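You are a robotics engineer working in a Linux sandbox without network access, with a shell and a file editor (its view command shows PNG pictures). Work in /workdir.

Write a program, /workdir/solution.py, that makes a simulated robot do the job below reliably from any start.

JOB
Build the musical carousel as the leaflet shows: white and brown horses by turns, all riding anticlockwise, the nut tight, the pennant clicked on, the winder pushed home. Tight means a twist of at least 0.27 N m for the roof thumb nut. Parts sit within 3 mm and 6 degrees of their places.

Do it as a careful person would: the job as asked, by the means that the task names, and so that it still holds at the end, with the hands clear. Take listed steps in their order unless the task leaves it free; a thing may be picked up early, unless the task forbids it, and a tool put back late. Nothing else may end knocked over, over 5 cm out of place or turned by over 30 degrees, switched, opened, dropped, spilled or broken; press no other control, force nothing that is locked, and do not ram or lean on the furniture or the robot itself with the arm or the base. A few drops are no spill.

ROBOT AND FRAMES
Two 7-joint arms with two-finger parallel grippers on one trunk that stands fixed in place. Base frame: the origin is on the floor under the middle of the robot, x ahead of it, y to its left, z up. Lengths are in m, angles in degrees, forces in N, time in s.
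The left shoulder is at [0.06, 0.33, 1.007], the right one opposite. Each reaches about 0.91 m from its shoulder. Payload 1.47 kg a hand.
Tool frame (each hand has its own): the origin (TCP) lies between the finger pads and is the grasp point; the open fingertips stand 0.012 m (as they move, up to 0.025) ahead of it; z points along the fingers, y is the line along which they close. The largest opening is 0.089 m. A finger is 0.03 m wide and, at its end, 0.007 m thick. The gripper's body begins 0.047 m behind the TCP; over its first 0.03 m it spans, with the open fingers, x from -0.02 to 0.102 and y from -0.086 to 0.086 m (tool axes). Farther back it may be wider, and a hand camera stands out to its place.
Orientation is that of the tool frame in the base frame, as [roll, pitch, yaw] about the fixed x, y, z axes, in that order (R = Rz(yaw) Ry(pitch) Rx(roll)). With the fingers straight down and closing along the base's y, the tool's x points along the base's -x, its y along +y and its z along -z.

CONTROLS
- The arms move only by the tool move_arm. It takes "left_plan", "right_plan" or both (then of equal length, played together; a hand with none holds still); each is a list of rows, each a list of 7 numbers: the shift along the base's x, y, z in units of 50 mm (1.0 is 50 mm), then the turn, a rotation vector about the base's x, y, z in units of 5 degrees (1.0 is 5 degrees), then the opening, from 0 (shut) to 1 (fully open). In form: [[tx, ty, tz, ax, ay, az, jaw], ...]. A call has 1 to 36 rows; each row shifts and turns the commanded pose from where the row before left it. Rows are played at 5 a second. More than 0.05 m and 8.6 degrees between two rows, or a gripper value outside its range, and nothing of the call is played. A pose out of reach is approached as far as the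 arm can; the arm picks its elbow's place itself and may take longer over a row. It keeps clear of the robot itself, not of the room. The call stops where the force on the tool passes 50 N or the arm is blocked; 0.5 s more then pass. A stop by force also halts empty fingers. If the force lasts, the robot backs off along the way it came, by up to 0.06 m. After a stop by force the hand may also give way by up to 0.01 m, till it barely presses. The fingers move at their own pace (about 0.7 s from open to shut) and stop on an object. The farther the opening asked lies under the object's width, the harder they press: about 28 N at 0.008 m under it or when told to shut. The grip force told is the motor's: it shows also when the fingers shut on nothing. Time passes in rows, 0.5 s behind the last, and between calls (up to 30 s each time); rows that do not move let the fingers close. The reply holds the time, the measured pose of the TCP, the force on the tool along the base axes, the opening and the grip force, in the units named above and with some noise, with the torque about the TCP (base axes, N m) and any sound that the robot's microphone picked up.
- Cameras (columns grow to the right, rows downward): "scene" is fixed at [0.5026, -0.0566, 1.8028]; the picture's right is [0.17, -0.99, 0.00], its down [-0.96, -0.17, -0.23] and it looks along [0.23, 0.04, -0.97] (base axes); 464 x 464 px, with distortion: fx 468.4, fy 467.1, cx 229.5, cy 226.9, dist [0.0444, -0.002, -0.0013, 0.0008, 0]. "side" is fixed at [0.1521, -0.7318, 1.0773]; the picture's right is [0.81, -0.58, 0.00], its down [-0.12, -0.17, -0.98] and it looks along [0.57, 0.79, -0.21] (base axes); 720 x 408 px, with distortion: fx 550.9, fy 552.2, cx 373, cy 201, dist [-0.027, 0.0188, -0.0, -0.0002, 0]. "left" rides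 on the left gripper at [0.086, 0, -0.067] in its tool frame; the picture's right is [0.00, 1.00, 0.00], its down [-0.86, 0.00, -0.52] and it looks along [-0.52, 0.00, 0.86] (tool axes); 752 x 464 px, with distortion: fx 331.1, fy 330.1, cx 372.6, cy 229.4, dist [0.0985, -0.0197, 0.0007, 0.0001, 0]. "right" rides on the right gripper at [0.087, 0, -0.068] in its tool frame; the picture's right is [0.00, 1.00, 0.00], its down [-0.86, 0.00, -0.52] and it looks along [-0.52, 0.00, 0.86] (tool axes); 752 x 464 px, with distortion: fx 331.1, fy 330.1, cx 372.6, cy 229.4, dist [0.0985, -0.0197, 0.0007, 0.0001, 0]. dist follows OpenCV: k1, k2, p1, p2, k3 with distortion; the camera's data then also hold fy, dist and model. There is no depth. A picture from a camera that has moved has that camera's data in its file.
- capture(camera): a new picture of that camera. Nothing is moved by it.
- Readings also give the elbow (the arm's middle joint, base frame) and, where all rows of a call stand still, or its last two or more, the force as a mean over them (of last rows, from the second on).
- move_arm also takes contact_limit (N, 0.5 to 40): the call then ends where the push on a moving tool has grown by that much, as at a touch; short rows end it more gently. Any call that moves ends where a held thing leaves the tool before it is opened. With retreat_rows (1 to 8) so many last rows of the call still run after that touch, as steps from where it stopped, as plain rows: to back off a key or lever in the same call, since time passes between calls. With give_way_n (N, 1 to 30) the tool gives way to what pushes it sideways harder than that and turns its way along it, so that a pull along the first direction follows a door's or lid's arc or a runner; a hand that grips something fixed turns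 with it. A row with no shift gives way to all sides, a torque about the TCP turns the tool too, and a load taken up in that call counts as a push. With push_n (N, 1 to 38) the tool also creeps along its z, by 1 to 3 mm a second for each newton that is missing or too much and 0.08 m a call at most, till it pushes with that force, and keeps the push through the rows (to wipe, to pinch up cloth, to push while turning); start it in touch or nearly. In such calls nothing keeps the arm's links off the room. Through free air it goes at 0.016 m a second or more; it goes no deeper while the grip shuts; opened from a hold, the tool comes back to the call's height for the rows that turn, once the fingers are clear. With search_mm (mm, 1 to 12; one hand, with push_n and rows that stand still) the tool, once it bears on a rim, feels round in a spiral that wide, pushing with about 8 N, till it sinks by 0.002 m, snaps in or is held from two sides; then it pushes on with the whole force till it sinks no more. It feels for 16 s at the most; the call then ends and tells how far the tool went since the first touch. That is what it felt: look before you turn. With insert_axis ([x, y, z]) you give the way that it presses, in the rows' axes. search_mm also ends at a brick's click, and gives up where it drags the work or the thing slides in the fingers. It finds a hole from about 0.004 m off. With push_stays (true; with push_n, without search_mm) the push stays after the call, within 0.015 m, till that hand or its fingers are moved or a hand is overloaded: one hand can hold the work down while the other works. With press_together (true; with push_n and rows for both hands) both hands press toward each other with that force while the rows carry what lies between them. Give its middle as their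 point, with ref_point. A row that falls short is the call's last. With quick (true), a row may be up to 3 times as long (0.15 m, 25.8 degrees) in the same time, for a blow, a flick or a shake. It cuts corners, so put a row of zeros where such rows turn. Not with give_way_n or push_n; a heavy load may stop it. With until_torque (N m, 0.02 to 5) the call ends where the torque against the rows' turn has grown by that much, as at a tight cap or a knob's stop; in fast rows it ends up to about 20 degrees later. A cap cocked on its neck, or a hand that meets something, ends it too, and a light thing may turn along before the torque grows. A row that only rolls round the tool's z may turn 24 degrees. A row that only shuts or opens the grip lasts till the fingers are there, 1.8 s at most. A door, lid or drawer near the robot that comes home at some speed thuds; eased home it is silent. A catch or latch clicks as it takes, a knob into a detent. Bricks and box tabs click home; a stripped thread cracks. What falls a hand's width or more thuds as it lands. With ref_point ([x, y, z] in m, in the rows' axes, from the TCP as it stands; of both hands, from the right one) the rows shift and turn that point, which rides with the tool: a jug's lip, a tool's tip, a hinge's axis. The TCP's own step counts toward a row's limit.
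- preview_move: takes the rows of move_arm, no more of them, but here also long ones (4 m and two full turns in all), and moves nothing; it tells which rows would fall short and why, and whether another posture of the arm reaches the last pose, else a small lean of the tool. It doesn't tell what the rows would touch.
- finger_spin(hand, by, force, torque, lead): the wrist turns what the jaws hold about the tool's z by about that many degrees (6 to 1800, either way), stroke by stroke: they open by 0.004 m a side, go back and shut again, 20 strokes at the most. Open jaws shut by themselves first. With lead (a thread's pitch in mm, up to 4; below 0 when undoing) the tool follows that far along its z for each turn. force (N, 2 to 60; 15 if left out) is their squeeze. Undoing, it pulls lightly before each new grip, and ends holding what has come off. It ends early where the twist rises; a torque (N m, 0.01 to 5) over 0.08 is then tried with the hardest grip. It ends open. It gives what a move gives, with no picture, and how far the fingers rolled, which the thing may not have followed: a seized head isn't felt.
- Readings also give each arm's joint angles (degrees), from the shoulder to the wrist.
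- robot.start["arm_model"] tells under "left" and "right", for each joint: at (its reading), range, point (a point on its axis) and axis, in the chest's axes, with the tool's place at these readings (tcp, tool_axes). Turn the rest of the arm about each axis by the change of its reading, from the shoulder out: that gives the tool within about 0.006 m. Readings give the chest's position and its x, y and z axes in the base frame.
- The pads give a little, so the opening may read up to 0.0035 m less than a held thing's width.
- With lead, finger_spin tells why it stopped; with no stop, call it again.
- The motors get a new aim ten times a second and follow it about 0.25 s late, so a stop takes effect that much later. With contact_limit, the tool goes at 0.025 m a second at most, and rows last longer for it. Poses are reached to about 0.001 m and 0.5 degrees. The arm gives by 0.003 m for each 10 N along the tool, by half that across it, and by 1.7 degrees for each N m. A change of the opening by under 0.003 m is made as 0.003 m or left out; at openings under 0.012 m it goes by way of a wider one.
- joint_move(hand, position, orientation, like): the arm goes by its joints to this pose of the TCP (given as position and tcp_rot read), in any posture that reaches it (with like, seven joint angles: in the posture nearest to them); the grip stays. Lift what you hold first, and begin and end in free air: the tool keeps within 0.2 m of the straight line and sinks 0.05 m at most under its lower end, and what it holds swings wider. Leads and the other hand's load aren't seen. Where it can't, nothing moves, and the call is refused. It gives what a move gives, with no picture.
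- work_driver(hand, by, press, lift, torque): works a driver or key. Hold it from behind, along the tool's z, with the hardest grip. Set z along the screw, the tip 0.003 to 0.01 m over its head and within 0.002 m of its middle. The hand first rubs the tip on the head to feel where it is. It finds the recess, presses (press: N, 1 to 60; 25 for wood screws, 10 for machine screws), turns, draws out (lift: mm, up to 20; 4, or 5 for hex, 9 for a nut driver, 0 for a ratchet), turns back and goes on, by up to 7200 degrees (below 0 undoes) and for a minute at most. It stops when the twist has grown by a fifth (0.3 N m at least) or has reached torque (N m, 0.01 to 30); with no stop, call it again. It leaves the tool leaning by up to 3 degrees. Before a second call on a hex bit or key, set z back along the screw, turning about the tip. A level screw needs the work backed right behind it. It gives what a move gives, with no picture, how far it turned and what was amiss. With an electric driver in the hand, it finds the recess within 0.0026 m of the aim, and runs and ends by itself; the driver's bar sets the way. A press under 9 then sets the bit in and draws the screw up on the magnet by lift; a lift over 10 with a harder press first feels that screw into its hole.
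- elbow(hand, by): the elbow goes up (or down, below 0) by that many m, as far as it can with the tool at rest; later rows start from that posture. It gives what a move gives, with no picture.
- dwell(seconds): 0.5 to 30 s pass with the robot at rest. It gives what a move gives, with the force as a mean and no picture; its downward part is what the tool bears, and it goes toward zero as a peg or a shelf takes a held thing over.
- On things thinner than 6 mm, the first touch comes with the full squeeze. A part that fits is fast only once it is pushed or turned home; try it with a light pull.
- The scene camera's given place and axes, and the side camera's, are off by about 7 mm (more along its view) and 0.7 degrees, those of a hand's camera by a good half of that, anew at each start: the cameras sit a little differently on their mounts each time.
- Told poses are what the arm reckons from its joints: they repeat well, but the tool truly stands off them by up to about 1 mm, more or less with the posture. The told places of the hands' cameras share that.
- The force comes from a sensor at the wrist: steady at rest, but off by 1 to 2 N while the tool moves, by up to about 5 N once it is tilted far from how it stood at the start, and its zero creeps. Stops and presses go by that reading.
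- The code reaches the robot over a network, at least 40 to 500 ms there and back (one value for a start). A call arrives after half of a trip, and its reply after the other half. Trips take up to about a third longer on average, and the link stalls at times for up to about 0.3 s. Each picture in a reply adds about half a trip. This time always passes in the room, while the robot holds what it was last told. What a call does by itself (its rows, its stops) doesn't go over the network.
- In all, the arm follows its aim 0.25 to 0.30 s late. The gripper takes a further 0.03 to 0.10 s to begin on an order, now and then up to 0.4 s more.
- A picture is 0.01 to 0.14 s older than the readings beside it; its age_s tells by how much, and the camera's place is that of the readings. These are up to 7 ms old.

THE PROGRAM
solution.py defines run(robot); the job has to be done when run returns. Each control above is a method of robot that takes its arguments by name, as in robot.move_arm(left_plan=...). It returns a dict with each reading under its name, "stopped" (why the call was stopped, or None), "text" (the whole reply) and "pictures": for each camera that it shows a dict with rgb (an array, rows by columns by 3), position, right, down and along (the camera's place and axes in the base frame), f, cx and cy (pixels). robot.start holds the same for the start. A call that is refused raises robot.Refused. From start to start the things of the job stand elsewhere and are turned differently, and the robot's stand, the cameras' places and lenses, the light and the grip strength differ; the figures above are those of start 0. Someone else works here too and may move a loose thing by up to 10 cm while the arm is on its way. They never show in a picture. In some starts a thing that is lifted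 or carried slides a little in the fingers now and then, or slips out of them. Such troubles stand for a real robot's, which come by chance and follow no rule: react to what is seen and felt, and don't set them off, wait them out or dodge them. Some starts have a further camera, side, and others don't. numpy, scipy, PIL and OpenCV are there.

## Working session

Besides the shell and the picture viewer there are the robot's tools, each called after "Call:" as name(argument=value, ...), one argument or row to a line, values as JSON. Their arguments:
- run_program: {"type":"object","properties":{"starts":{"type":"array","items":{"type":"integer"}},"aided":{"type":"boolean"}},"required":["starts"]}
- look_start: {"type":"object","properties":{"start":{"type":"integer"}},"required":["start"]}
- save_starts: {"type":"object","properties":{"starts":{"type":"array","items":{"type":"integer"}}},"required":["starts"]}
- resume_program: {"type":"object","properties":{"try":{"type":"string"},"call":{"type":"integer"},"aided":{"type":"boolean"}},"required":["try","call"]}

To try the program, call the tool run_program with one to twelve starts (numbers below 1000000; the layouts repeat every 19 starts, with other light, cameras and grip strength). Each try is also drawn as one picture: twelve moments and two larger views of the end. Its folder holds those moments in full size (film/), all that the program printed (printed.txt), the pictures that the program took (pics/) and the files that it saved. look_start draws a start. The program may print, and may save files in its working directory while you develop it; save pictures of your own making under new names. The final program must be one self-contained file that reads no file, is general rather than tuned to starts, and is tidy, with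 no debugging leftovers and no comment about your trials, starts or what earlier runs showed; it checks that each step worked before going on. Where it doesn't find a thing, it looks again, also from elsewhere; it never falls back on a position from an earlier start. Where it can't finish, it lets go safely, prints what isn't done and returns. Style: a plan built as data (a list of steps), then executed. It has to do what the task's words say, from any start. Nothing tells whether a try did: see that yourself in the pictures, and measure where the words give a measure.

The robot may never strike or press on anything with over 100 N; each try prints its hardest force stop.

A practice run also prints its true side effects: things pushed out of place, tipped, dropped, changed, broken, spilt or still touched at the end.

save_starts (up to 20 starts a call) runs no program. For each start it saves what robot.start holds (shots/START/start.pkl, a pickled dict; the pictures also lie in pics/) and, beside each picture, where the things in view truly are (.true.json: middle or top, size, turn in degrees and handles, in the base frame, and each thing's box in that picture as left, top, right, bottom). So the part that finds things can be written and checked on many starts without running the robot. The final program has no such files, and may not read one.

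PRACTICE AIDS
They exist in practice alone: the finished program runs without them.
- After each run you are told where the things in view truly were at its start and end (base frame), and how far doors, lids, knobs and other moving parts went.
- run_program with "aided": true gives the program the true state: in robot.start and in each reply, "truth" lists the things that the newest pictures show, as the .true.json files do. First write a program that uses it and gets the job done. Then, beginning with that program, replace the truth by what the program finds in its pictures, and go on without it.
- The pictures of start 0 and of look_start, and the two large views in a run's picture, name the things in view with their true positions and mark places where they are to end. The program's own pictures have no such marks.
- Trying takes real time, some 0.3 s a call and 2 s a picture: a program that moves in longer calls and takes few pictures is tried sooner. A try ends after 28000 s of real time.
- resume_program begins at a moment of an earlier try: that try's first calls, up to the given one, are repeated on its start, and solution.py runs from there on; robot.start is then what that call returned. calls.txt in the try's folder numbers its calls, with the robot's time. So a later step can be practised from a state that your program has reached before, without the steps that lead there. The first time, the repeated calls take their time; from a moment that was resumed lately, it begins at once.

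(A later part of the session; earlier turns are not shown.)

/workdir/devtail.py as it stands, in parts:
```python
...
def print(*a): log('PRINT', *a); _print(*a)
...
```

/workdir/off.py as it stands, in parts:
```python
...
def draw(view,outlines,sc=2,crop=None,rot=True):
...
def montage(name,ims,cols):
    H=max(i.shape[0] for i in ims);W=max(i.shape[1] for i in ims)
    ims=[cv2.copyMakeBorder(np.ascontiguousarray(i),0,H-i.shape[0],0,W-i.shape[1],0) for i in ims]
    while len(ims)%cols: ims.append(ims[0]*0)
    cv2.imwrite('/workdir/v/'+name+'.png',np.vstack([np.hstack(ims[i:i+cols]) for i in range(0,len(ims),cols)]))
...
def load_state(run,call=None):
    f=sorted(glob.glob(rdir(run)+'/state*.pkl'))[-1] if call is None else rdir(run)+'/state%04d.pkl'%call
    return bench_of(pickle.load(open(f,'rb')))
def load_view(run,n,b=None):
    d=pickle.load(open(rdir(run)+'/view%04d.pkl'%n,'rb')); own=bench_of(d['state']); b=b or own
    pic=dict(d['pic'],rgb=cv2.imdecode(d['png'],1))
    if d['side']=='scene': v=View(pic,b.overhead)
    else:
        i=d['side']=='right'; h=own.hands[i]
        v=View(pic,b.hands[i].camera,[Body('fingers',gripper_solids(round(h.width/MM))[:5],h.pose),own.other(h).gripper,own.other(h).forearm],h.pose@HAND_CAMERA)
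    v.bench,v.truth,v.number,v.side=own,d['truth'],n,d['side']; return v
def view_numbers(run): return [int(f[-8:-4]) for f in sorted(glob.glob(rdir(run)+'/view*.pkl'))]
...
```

Call:
run_program(
  starts=[24,25,26,27,28,29,30,31,32,33],
  aided=true,
)

```text
start 24: the program ran to its end; ended at 270 s after 110 calls; force stops 0; side effects: none; picture: runs/034_start24/film.png
truly, at the start (base frame, m): carousel drum middle [0.71, -0.002, 0.854], turned -90.0 degrees; music movement middle [0.585, 0.165, 0.762], turned -90.0 degrees; drum cover middle [0.78, 0.28, 0.756], turned -90.0 degrees; carousel platform middle [0.62, 0.283, 0.758], turned -90.0 degrees; white carousel horse middle [0.581, -0.137, 0.797], turned -90.0 degrees; brown carousel horse middle [0.581, -0.227, 0.797], turned -90.0 degrees; white carousel horse middle [0.581, -0.317, 0.797], turned -90.0 degrees; brown carousel horse middle [0.646, -0.182, 0.797], turned -90.0 degrees; mirror column middle [0.645, -0.285, 0.792], turned -90.0 degrees; carousel roof middle [0.77, -0.275, 0.769], turned -90.0 degrees; carousel winder middle [0.66, 0.164, 0.764], turned -90.0 degrees; roof thumb nut middle [0.58, 0.09, 0.761], turned -90.0 degrees; carousel pennant middle [0.58, -0.047, 0.768], turned -90.0 degrees; carousel project board middle [0.71, 0.0, 0.751], turned -90.0 degrees
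truly, at the end (base frame, m): carousel drum middle [0.71, -0.002, 0.854], turned -90.0 degrees; music movement middle [0.589, 0.196, 0.762], turned -100.0 degrees; drum cover middle [0.78, 0.28, 0.756], turned -90.0 degrees; carousel platform middle [0.62, 0.283, 0.758], turned -90.0 degrees; white carousel horse middle [0.582, -0.138, 0.797], turned -90.0 degrees; brown carousel horse middle [0.582, -0.228, 0.797], turned -90.0 degrees; white carousel horse middle [0.582, -0.318, 0.797], turned -90.0 degrees; brown carousel horse middle [0.649, -0.182, 0.797], turned -82.0 degrees; mirror column middle [0.645, -0.285, 0.792], turned -90.0 degrees; carousel roof middle [0.77, -0.275, 0.769], turned -90.0 degrees; carousel winder middle [0.62, 0.119, 0.752], turned -84.0 degrees; roof thumb nut middle [0.593, 0.078, 0.761], turned -90.0 degrees; carousel pennant middle [0.584, 0.012, 0.762], turned -175.0 degrees

start 25: the program ran to its end; ended at 253 s after 105 calls; force stops 0; side effects: none; picture: runs/034_start25/film.png
truly, at the start (base frame, m): carousel drum middle [0.71, -0.002, 0.854], turned -90.0 degrees; music movement middle [0.585, 0.165, 0.762], turned -90.0 degrees; drum cover middle [0.78, 0.28, 0.756], turned -90.0 degrees; carousel platform middle [0.62, 0.283, 0.758], turned -90.0 degrees; white carousel horse middle [0.581, -0.137, 0.797], turned -90.0 degrees; brown carousel horse middle [0.581, -0.227, 0.797], turned -90.0 degrees; white carousel horse middle [0.581, -0.317, 0.797], turned -90.0 degrees; brown carousel horse middle [0.646, -0.182, 0.797], turned -90.0 degrees; mirror column middle [0.645, -0.285, 0.792], turned -90.0 degrees; carousel roof middle [0.77, -0.275, 0.769], turned -90.0 degrees;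 carousel winder middle [0.66, 0.164, 0.764], turned -90.0 degrees; roof thumb nut middle [0.58, 0.09, 0.761], turned -90.0 degrees; carousel pennant middle [0.58, -0.047, 0.768], turned -90.0 degrees; carousel project board middle [0.71, 0.0, 0.751], turned -90.0 degrees
truly, at the end (base frame, m): carousel drum middle [0.71, -0.002, 0.854], turned -90.0 degrees; music movement middle [0.584, 0.163, 0.762], turned -91.0 degrees; drum cover middle [0.78, 0.28, 0.756], turned -90.0 degrees; carousel platform middle [0.62, 0.283, 0.758], turned -90.0 degrees; white carousel horse middle [0.651, -0.118, 0.755], turned -117.0 degrees; brown carousel horse middle [0.582, -0.227, 0.797], turned -90.0 degrees; white carousel horse middle [0.581, -0.318, 0.797], turned -90.0 degrees; brown carousel horse middle [0.647, -0.184, 0.797], turned -92.0 degrees; mirror column middle [0.645, -0.285, 0.792], turned -90.0 degrees; carousel roof middle [0.77, -0.275, 0.769], turned -90.0 degrees; carousel winder middle [0.66, 0.164, 0.764], turned -90.0 degrees; roof thumb nut middle [0.609, 0.056, 0.761], turned -92.0 degrees; carousel pennant middle [0.581, 0.003, 0.762], turned 180.0 degrees

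start 26: the program ran to its end; ended at 281 s after 106 calls; force stops 0; side effects: none; picture: runs/034_start26/film.png
truly, at the start (base frame, m): carousel drum middle [0.71, -0.002, 0.854], turned -90.0 degrees; music movement middle [0.585, 0.165, 0.762], turned -90.0 degrees; drum cover middle [0.78, 0.28, 0.756], turned -90.0 degrees; carousel platform middle [0.62, 0.283, 0.758], turned -90.0 degrees; white carousel horse middle [0.581, -0.137, 0.797], turned -90.0 degrees; brown carousel horse middle [0.582, -0.227, 0.797], turned -90.0 degrees; white carousel horse middle [0.581, -0.317, 0.797], turned -90.0 degrees; brown carousel horse middle [0.646, -0.182, 0.797], turned -90.0 degrees; mirror column middle [0.645, -0.285, 0.792], turned -90.0 degrees; carousel roof middle [0.77, -0.275, 0.769], turned -90.0 degrees; carousel winder middle [0.66, 0.165, 0.764], turned -90.0 degrees; roof thumb nut middle [0.58, 0.09, 0.761], turned -90.0 degrees; carousel pennant middle [0.58, -0.047, 0.768], turned -90.0 degrees; carousel project board middle [0.71, 0.0, 0.751], turned -90.0 degrees
truly, at the end (base frame, m): carousel drum middle [0.71, -0.002, 0.854], turned -90.0 degrees; music movement middle [0.585, 0.165, 0.762], turned -90.0 degrees; drum cover middle [0.78, 0.28, 0.756], turned -90.0 degrees; carousel platform middle [0.62, 0.283, 0.758], turned -90.0 degrees; white carousel horse middle [0.629, -0.181, 0.778], turned 99.0 degrees; brown carousel horse middle [0.582, -0.227, 0.797], turned -90.0 degrees; white carousel horse middle [0.582, -0.317, 0.797], turned -90.0 degrees; brown carousel horse middle [0.649, -0.182, 0.797], turned -102.0 degrees; mirror column middle [0.645, -0.285, 0.792], turned -91.0 degrees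; carousel roof middle [0.77, -0.275, 0.769], turned -90.0 degrees; carousel winder middle [0.639, 0.073, 0.752], turned 97.0 degrees; roof thumb nut middle [0.58, 0.09, 0.761], turned -90.0 degrees; carousel pennant middle [0.586, -0.033, 0.768], turned -92.0 degrees

start 27: the program ran to its end; ended at 263 s after 100 calls; force stops 0; side effects: none; picture: runs/034_start27/film.png
truly, at the start (base frame, m): carousel drum middle [0.712, -0.008, 0.854], turned -90.0 degrees; music movement middle [0.587, 0.158, 0.762], turned -90.0 degrees; drum cover middle [0.781, 0.274, 0.756], turned -90.0 degrees; carousel platform middle [0.621, 0.276, 0.758], turned -90.0 degrees; white carousel horse middle [0.584, -0.144, 0.797], turned -90.0 degrees; brown carousel horse middle [0.584, -0.234, 0.797], turned -90.0 degrees; white carousel horse middle [0.584, -0.324, 0.797], turned -90.0 degrees; brown carousel horse middle [0.649, -0.189, 0.797], turned -90.0 degrees; mirror column middle [0.648, -0.292, 0.792], turned -90.0 degrees; carousel roof middle [0.773, -0.281, 0.769], turned -90.0 degrees; carousel winder middle [0.662, 0.158, 0.764], turned -90.0 degrees; roof thumb nut middle [0.582, 0.083, 0.761], turned -90.0 degrees; carousel pennant middle [0.582, -0.053, 0.768], turned -90.0 degrees; carousel project board middle [0.712, -0.006, 0.751], turned -90.0 degrees
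truly, at the end (base frame, m): carousel drum middle [0.712, -0.008, 0.854], turned -90.0 degrees; music movement middle [0.587, 0.158, 0.762], turned -90.0 degrees; drum cover middle [0.781, 0.274, 0.756], turned -90.0 degrees; carousel platform middle [0.621, 0.276, 0.758], turned -90.0 degrees; white carousel horse middle [0.676, -0.097, 0.755], turned -72.0 degrees; brown carousel horse middle [0.584, -0.234, 0.797], turned -90.0 degrees; white carousel horse middle [0.584, -0.324, 0.797], turned -90.0 degrees; brown carousel horse middle [0.649, -0.189, 0.797], turned -90.0 degrees; mirror column middle [0.648, -0.291, 0.792], turned -91.0 degrees; carousel roof middle [0.773, -0.281, 0.769], turned -90.0 degrees; carousel winder middle [0.599, 0.028, 0.752], turned 15.0 degrees; roof thumb nut middle [0.607, 0.065, 0.761], turned -90.0 degrees; carousel pennant middle [0.586, -0.041, 0.768], turned -92.0 degrees

start 28: the program ran to its end; ended at 237 s after 103 calls; force stops 0; side effects: none; picture: runs/034_start28/film.png
truly, at the start (base frame, m): carousel drum middle [0.706, -0.008, 0.854], turned -92.0 degrees; music movement middle [0.587, 0.162, 0.762], turned -92.0 degrees; drum cover middle [0.785, 0.271, 0.756], turned -92.0 degrees; carousel platform middle [0.625, 0.279, 0.758], turned -92.0 degrees; white carousel horse middle [0.574, -0.14, 0.797], turned -92.0 degrees; brown carousel horse middle [0.571, -0.23, 0.797], turned -92.0 degrees; white carousel horse middle [0.568, -0.32, 0.797], turned -92.0 degrees; brown carousel horse middle [0.637, -0.187, 0.797], turned -92.0 degrees; mirror column middle [0.633, -0.289, 0.792], turned -92.0 degrees; carousel roof middle [0.758, -0.283, 0.769], turned -92.0 degrees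; carousel winder middle [0.662, 0.16, 0.764], turned -92.0 degrees; roof thumb nut middle [0.579, 0.088, 0.761], turned -92.0 degrees; carousel pennant middle [0.575, -0.049, 0.768], turned -92.0 degrees; carousel project board middle [0.706, -0.006, 0.751], turned -92.0 degrees
truly, at the end (base frame, m): carousel drum middle [0.706, -0.008, 0.854], turned -92.0 degrees; music movement middle [0.59, 0.131, 0.762], turned -95.0 degrees; drum cover middle [0.785, 0.271, 0.756], turned -92.0 degrees; carousel platform middle [0.625, 0.279, 0.758], turned -92.0 degrees; white carousel horse middle [0.574, -0.14, 0.797], turned -92.0 degrees; brown carousel horse middle [0.571, -0.23, 0.797], turned -92.0 degrees; white carousel horse middle [0.568, -0.32, 0.797], turned -92.0 degrees; brown carousel horse middle [0.698, -0.159, 0.755], turned -84.0 degrees; mirror column middle [0.625, -0.253, 0.792], turned -92.0 degrees; carousel roof middle [0.758, -0.283, 0.769], turned -92.0 degrees; carousel winder middle [0.635, 0.11, 0.752], turned -68.0 degrees; roof thumb nut middle [0.579, 0.088, 0.761], turned -92.0 degrees; carousel pennant middle [0.566, 0.018, 0.754], turned -161.0 degrees

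start 29: the program ran to its end; ended at 248 s after 103 calls; force stops 0; side effects: none; picture: runs/034_start29/film.png
truly, at the start (base frame, m): carousel drum middle [0.708, 0.017, 0.854], turned -90.0 degrees; music movement middle [0.581, 0.182, 0.762], turned -90.0 degrees; drum cover middle [0.775, 0.299, 0.756], turned -90.0 degrees; carousel platform middle [0.615, 0.301, 0.758], turned -90.0 degrees; white carousel horse middle [0.58, -0.12, 0.797], turned -90.0 degrees; brown carousel horse middle [0.581, -0.21, 0.797], turned -90.0 degrees; white carousel horse middle [0.582, -0.3, 0.797], turned -90.0 degrees; brown carousel horse middle [0.646, -0.164, 0.797], turned -90.0 degrees; mirror column middle [0.645, -0.267, 0.792], turned -90.0 degrees; carousel roof middle [0.77, -0.256, 0.769], turned -90.0 degrees; carousel winder middle [0.656, 0.183, 0.764], turned -90.0 degrees; roof thumb nut middle [0.577, 0.107, 0.761], turned -90.0 degrees; carousel pennant middle [0.578, -0.029, 0.768], turned -90.0 degrees; carousel project board middle [0.708, 0.019, 0.751], turned -90.0 degrees
truly, at the end (base frame, m): carousel drum middle [0.708, 0.017, 0.854], turned -90.0 degrees; music movement middle [0.581, 0.182, 0.762], turned -90.0 degrees; drum cover middle [0.775, 0.299, 0.756], turned -90.0 degrees; carousel platform middle [0.615, 0.301, 0.758], turned -90.0 degrees; white carousel horse middle [0.645, -0.109, 0.755], turned -114.0 degrees; brown carousel horse middle [0.581, -0.21, 0.797], turned -90.0 degrees; white carousel horse middle [0.582, -0.3, 0.797], turned -90.0 degrees; brown carousel horse middle [0.646, -0.166, 0.797], turned -94.0 degrees; mirror column middle [0.645, -0.267, 0.792], turned -90.0 degrees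; carousel roof middle [0.77, -0.256, 0.769], turned -90.0 degrees; carousel winder middle [0.655, 0.182, 0.764], turned -89.0 degrees; roof thumb nut middle [0.577, 0.107, 0.761], turned -90.0 degrees; carousel pennant middle [0.592, -0.001, 0.768], turned -93.0 degrees

start 30: the program ran to its end; ended at 261 s after 97 calls; force stops 0; side effects: none; picture: runs/034_start30/film.png
truly, at the start (base frame, m): carousel drum middle [0.71, -0.002, 0.854], turned -90.0 degrees; music movement middle [0.585, 0.165, 0.762], turned -90.0 degrees; drum cover middle [0.78, 0.28, 0.756], turned -90.0 degrees; carousel platform middle [0.62, 0.283, 0.758], turned -90.0 degrees; white carousel horse middle [0.581, -0.137, 0.797], turned -90.0 degrees; brown carousel horse middle [0.581, -0.227, 0.797], turned -90.0 degrees; white carousel horse middle [0.581, -0.317, 0.797], turned -90.0 degrees; brown carousel horse middle [0.646, -0.182, 0.797], turned -90.0 degrees; mirror column middle [0.645, -0.285, 0.792], turned -90.0 degrees; carousel roof middle [0.77, -0.275, 0.769], turned -90.0 degrees; carousel winder middle [0.66, 0.164, 0.764], turned -90.0 degrees; roof thumb nut middle [0.58, 0.09, 0.761], turned -90.0 degrees; carousel pennant middle [0.58, -0.047, 0.768], turned -90.0 degrees; carousel project board middle [0.71, 0.0, 0.751], turned -90.0 degrees
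truly, at the end (base frame, m): carousel drum middle [0.71, -0.002, 0.854], turned -90.0 degrees; music movement middle [0.59, 0.121, 0.762], turned -115.0 degrees; drum cover middle [0.78, 0.28, 0.756], turned -90.0 degrees; carousel platform middle [0.62, 0.283, 0.758], turned -90.0 degrees; white carousel horse middle [0.582, -0.138, 0.797], turned -90.0 degrees; brown carousel horse middle [0.582, -0.228, 0.797], turned -90.0 degrees; white carousel horse middle [0.581, -0.318, 0.797], turned -90.0 degrees; brown carousel horse middle [0.712, -0.193, 0.772], turned -49.0 degrees; mirror column middle [0.645, -0.285, 0.792], turned -90.0 degrees; carousel roof middle [0.77, -0.275, 0.769], turned -90.0 degrees; carousel winder middle [0.652, 0.067, 0.752], turned 102.0 degrees; roof thumb nut middle [0.58, 0.09, 0.761], turned -90.0 degrees; carousel pennant middle [0.59, -0.024, 0.768], turned -91.0 degrees

start 31: the program ran to its end; ended at 261 s after 114 calls; force stops 0; side effects: none; picture: runs/034_start31/film.png
truly, at the start (base frame, m): carousel drum middle [0.709, 0.016, 0.854], turned -90.0 degrees; music movement middle [0.584, 0.183, 0.762], turned -90.0 degrees; drum cover middle [0.779, 0.298, 0.756], turned -90.0 degrees; carousel platform middle [0.619, 0.301, 0.758], turned -90.0 degrees; white carousel horse middle [0.581, -0.12, 0.797], turned -90.0 degrees; brown carousel horse middle [0.581, -0.21, 0.797], turned -90.0 degrees; white carousel horse middle [0.581, -0.3, 0.797], turned -90.0 degrees; brown carousel horse middle [0.646, -0.164, 0.797], turned -90.0 degrees; mirror column middle [0.645, -0.267, 0.792], turned -90.0 degrees; carousel roof middle [0.77, -0.257, 0.769], turned -90.0 degrees; carousel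 winder middle [0.659, 0.182, 0.764], turned -90.0 degrees; roof thumb nut middle [0.579, 0.108, 0.761], turned -90.0 degrees; carousel pennant middle [0.579, -0.029, 0.768], turned -90.0 degrees; carousel project board middle [0.709, 0.018, 0.751], turned -90.0 degrees
truly, at the end (base frame, m): carousel drum middle [0.709, 0.016, 0.854], turned -90.0 degrees; music movement middle [0.66, 0.108, 0.762], turned -44.0 degrees; drum cover middle [0.76, 0.259, 0.756], turned -90.0 degrees; carousel platform middle [0.619, 0.301, 0.758], turned -90.0 degrees; white carousel horse middle [0.581, -0.12, 0.797], turned -90.0 degrees; brown carousel horse middle [0.581, -0.21, 0.797], turned -90.0 degrees; white carousel horse middle [0.676, -0.319, 0.755], turned -117.0 degrees; brown carousel horse middle [0.646, -0.165, 0.797], turned -90.0 degrees; mirror column middle [0.645, -0.267, 0.792], turned -90.0 degrees; carousel roof middle [0.77, -0.257, 0.769], turned -90.0 degrees; carousel winder middle [0.64, 0.178, 0.756], turned -92.0 degrees; roof thumb nut middle [0.579, 0.108, 0.761], turned -90.0 degrees; carousel pennant middle [0.585, -0.018, 0.768], turned -93.0 degrees

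start 32: the program ran to its end; ended at 276 s after 120 calls; force stops 0; side effects: none; picture: runs/034_start32/film.png
truly, at the start (base frame, m): carousel drum middle [0.71, -0.002, 0.854], turned -90.0 degrees; music movement middle [0.585, 0.165, 0.762], turned -90.0 degrees; drum cover middle [0.78, 0.28, 0.756], turned -90.0 degrees; carousel platform middle [0.62, 0.283, 0.758], turned -90.0 degrees; white carousel horse middle [0.581, -0.137, 0.797], turned -90.0 degrees; brown carousel horse middle [0.581, -0.227, 0.797], turned -90.0 degrees; white carousel horse middle [0.581, -0.317, 0.797], turned -90.0 degrees; brown carousel horse middle [0.646, -0.182, 0.797], turned -90.0 degrees; mirror column middle [0.645, -0.285, 0.792], turned -90.0 degrees; carousel roof middle [0.77, -0.275, 0.769], turned -90.0 degrees; carousel winder middle [0.66, 0.164, 0.764], turned -90.0 degrees; roof thumb nut middle [0.58, 0.09, 0.761], turned -90.0 degrees; carousel pennant middle [0.58, -0.047, 0.768], turned -90.0 degrees
truly, at the end (base frame, m): carousel drum middle [0.71, -0.002, 0.854], turned -90.0 degrees; music movement middle [0.591, 0.137, 0.762], turned -92.0 degrees; drum cover middle [0.78, 0.28, 0.756], turned -90.0 degrees; carousel platform middle [0.642, 0.227, 0.765], turned -90.0 degrees; white carousel horse middle [0.627, -0.13, 0.755], turned -117.0 degrees; brown carousel horse middle [0.582, -0.227, 0.797], turned -90.0 degrees; white carousel horse middle [0.581, -0.318, 0.797], turned -90.0 degrees; brown carousel horse middle [0.648, -0.183, 0.797], turned -106.0 degrees; mirror column middle [0.645, -0.285, 0.792], turned -90.0 degrees; carousel roof middle [0.77, -0.275, 0.769], turned -90.0 degrees; carousel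 winder middle [0.637, 0.131, 0.752], turned -93.0 degrees; roof thumb nut middle [0.58, 0.09, 0.761], turned -90.0 degrees; carousel pennant middle [0.59, -0.024, 0.768], turned -93.0 degrees

start 33: the program ran to its end; ended at 285 s after 108 calls; force stops 0; side effects: none; picture: runs/034_start33/film.png
truly, at the start (base frame, m): carousel drum middle [0.71, 0.014, 0.854], turned -91.0 degrees; music movement middle [0.588, 0.183, 0.762], turned -91.0 degrees; drum cover middle [0.785, 0.294, 0.756], turned -91.0 degrees; carousel platform middle [0.625, 0.3, 0.758], turned -91.0 degrees; white carousel horse middle [0.579, -0.12, 0.797], turned -91.0 degrees; brown carousel horse middle [0.577, -0.21, 0.797], turned -91.0 degrees; white carousel horse middle [0.575, -0.3, 0.797], turned -91.0 degrees; brown carousel horse middle [0.643, -0.166, 0.797], turned -91.0 degrees; mirror column middle [0.64, -0.268, 0.792], turned -91.0 degrees; carousel roof middle [0.765, -0.261, 0.769], turned -91.0 degrees; carousel winder middle [0.663, 0.181, 0.764], turned -91.0 degrees; roof thumb nut middle [0.582, 0.108, 0.761], turned -91.0 degrees; carousel pennant middle [0.579, -0.029, 0.768], turned -91.0 degrees; carousel project board middle [0.71, 0.015, 0.751], turned -91.0 degrees
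truly, at the end (base frame, m): carousel drum middle [0.71, 0.014, 0.854], turned -91.0 degrees; music movement middle [0.599, 0.108, 0.762], turned -105.0 degrees; drum cover middle [0.785, 0.294, 0.756], turned -91.0 degrees; carousel platform middle [0.625, 0.3, 0.758], turned -91.0 degrees; white carousel horse middle [0.579, -0.12, 0.797], turned -91.0 degrees; brown carousel horse middle [0.616, -0.199, 0.755], turned -113.0 degrees; white carousel horse middle [0.576, -0.3, 0.797], turned -91.0 degrees; brown carousel horse middle [0.644, -0.167, 0.797], turned -83.0 degrees; mirror column middle [0.639, -0.269, 0.792], turned -91.0 degrees; carousel roof middle [0.765, -0.261, 0.769], turned -91.0 degrees; carousel winder middle [0.628, 0.16, 0.752], turned -83.0 degrees; roof thumb nut middle [0.602, 0.078, 0.761], turned -91.0 degrees; carousel pennant middle [0.579, -0.029, 0.768], turned -91.0 degrees
```

```bash
cd /workdir; cat > t15.py <<'E'
from off import *
def dropped(run):
    b=load_state(run); ns=view_numbers(run)[-11:-1]; vs=[load_view(run,n,b) for n in ns]
    T={}
    for v in vs:
        for t in v.truth: T[t['name'],tuple(np.round(t['centre'],2)) if 'horse' in t['name'] else 0]=t
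    return b,vs,list(T.values())
if __name__=='__main__':
  ims=[]
  for s in range(24,34):
    b,vs,T=dropped('34.%d'%s)
    print(s,[n[:9] for n,p in b.parts.items() if p.pose is None],*sorted({'%s t%d;'%(t['name'].split()[-1],t['tilt']) for t in T if t['tilt']>6 and 'leaflet' not in t['name']}))
    if s in (26,30,33): ims.append(draw(vs[5],[],0.8,(150,60,650,440)))
    if s in (24,31,32): ims.append(draw(vs[0],[],0.8,(150,0,650,380)))
  montage('a',ims,3)
E
python t15.py; grep -h SKIP runs/034*/log.txt
```

```text
24 ['second br', 'winder', 'nut', 'pennant'] pennant t90;
25 ['column', 'movement', 'second wh', 'nut', 'pennant'] horse t90; pennant t90;
26 ['column', 'second wh', 'winder', 'nut', 'pennant'] horse t114; winder t180;
27 ['column', 'second wh', 'winder', 'nut', 'pennant'] horse t90;
28 ['column', 'movement', 'second br', 'winder', 'pennant'] horse t90; pennant t89;
29 ['column', 'second wh', 'winder', 'nut', 'pennant'] horse t90;
30 ['movement', 'second br', 'winder', 'pennant'] horse t75; winder t180;
31 ['cover', 'movement', 'first whi', 'winder', 'nut', 'pennant'] horse t90; movement t111; winder t32;
32 ['platform', 'column', 'movement', 'second wh', 'winder', 'pennant'] horse t90;
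33 ['column', 'movement', 'second br', 'winder', 'nut'] horse t90;
SKIP the fingers didn't get hold of the movement
SKIP the fingers met something beside the nut
```

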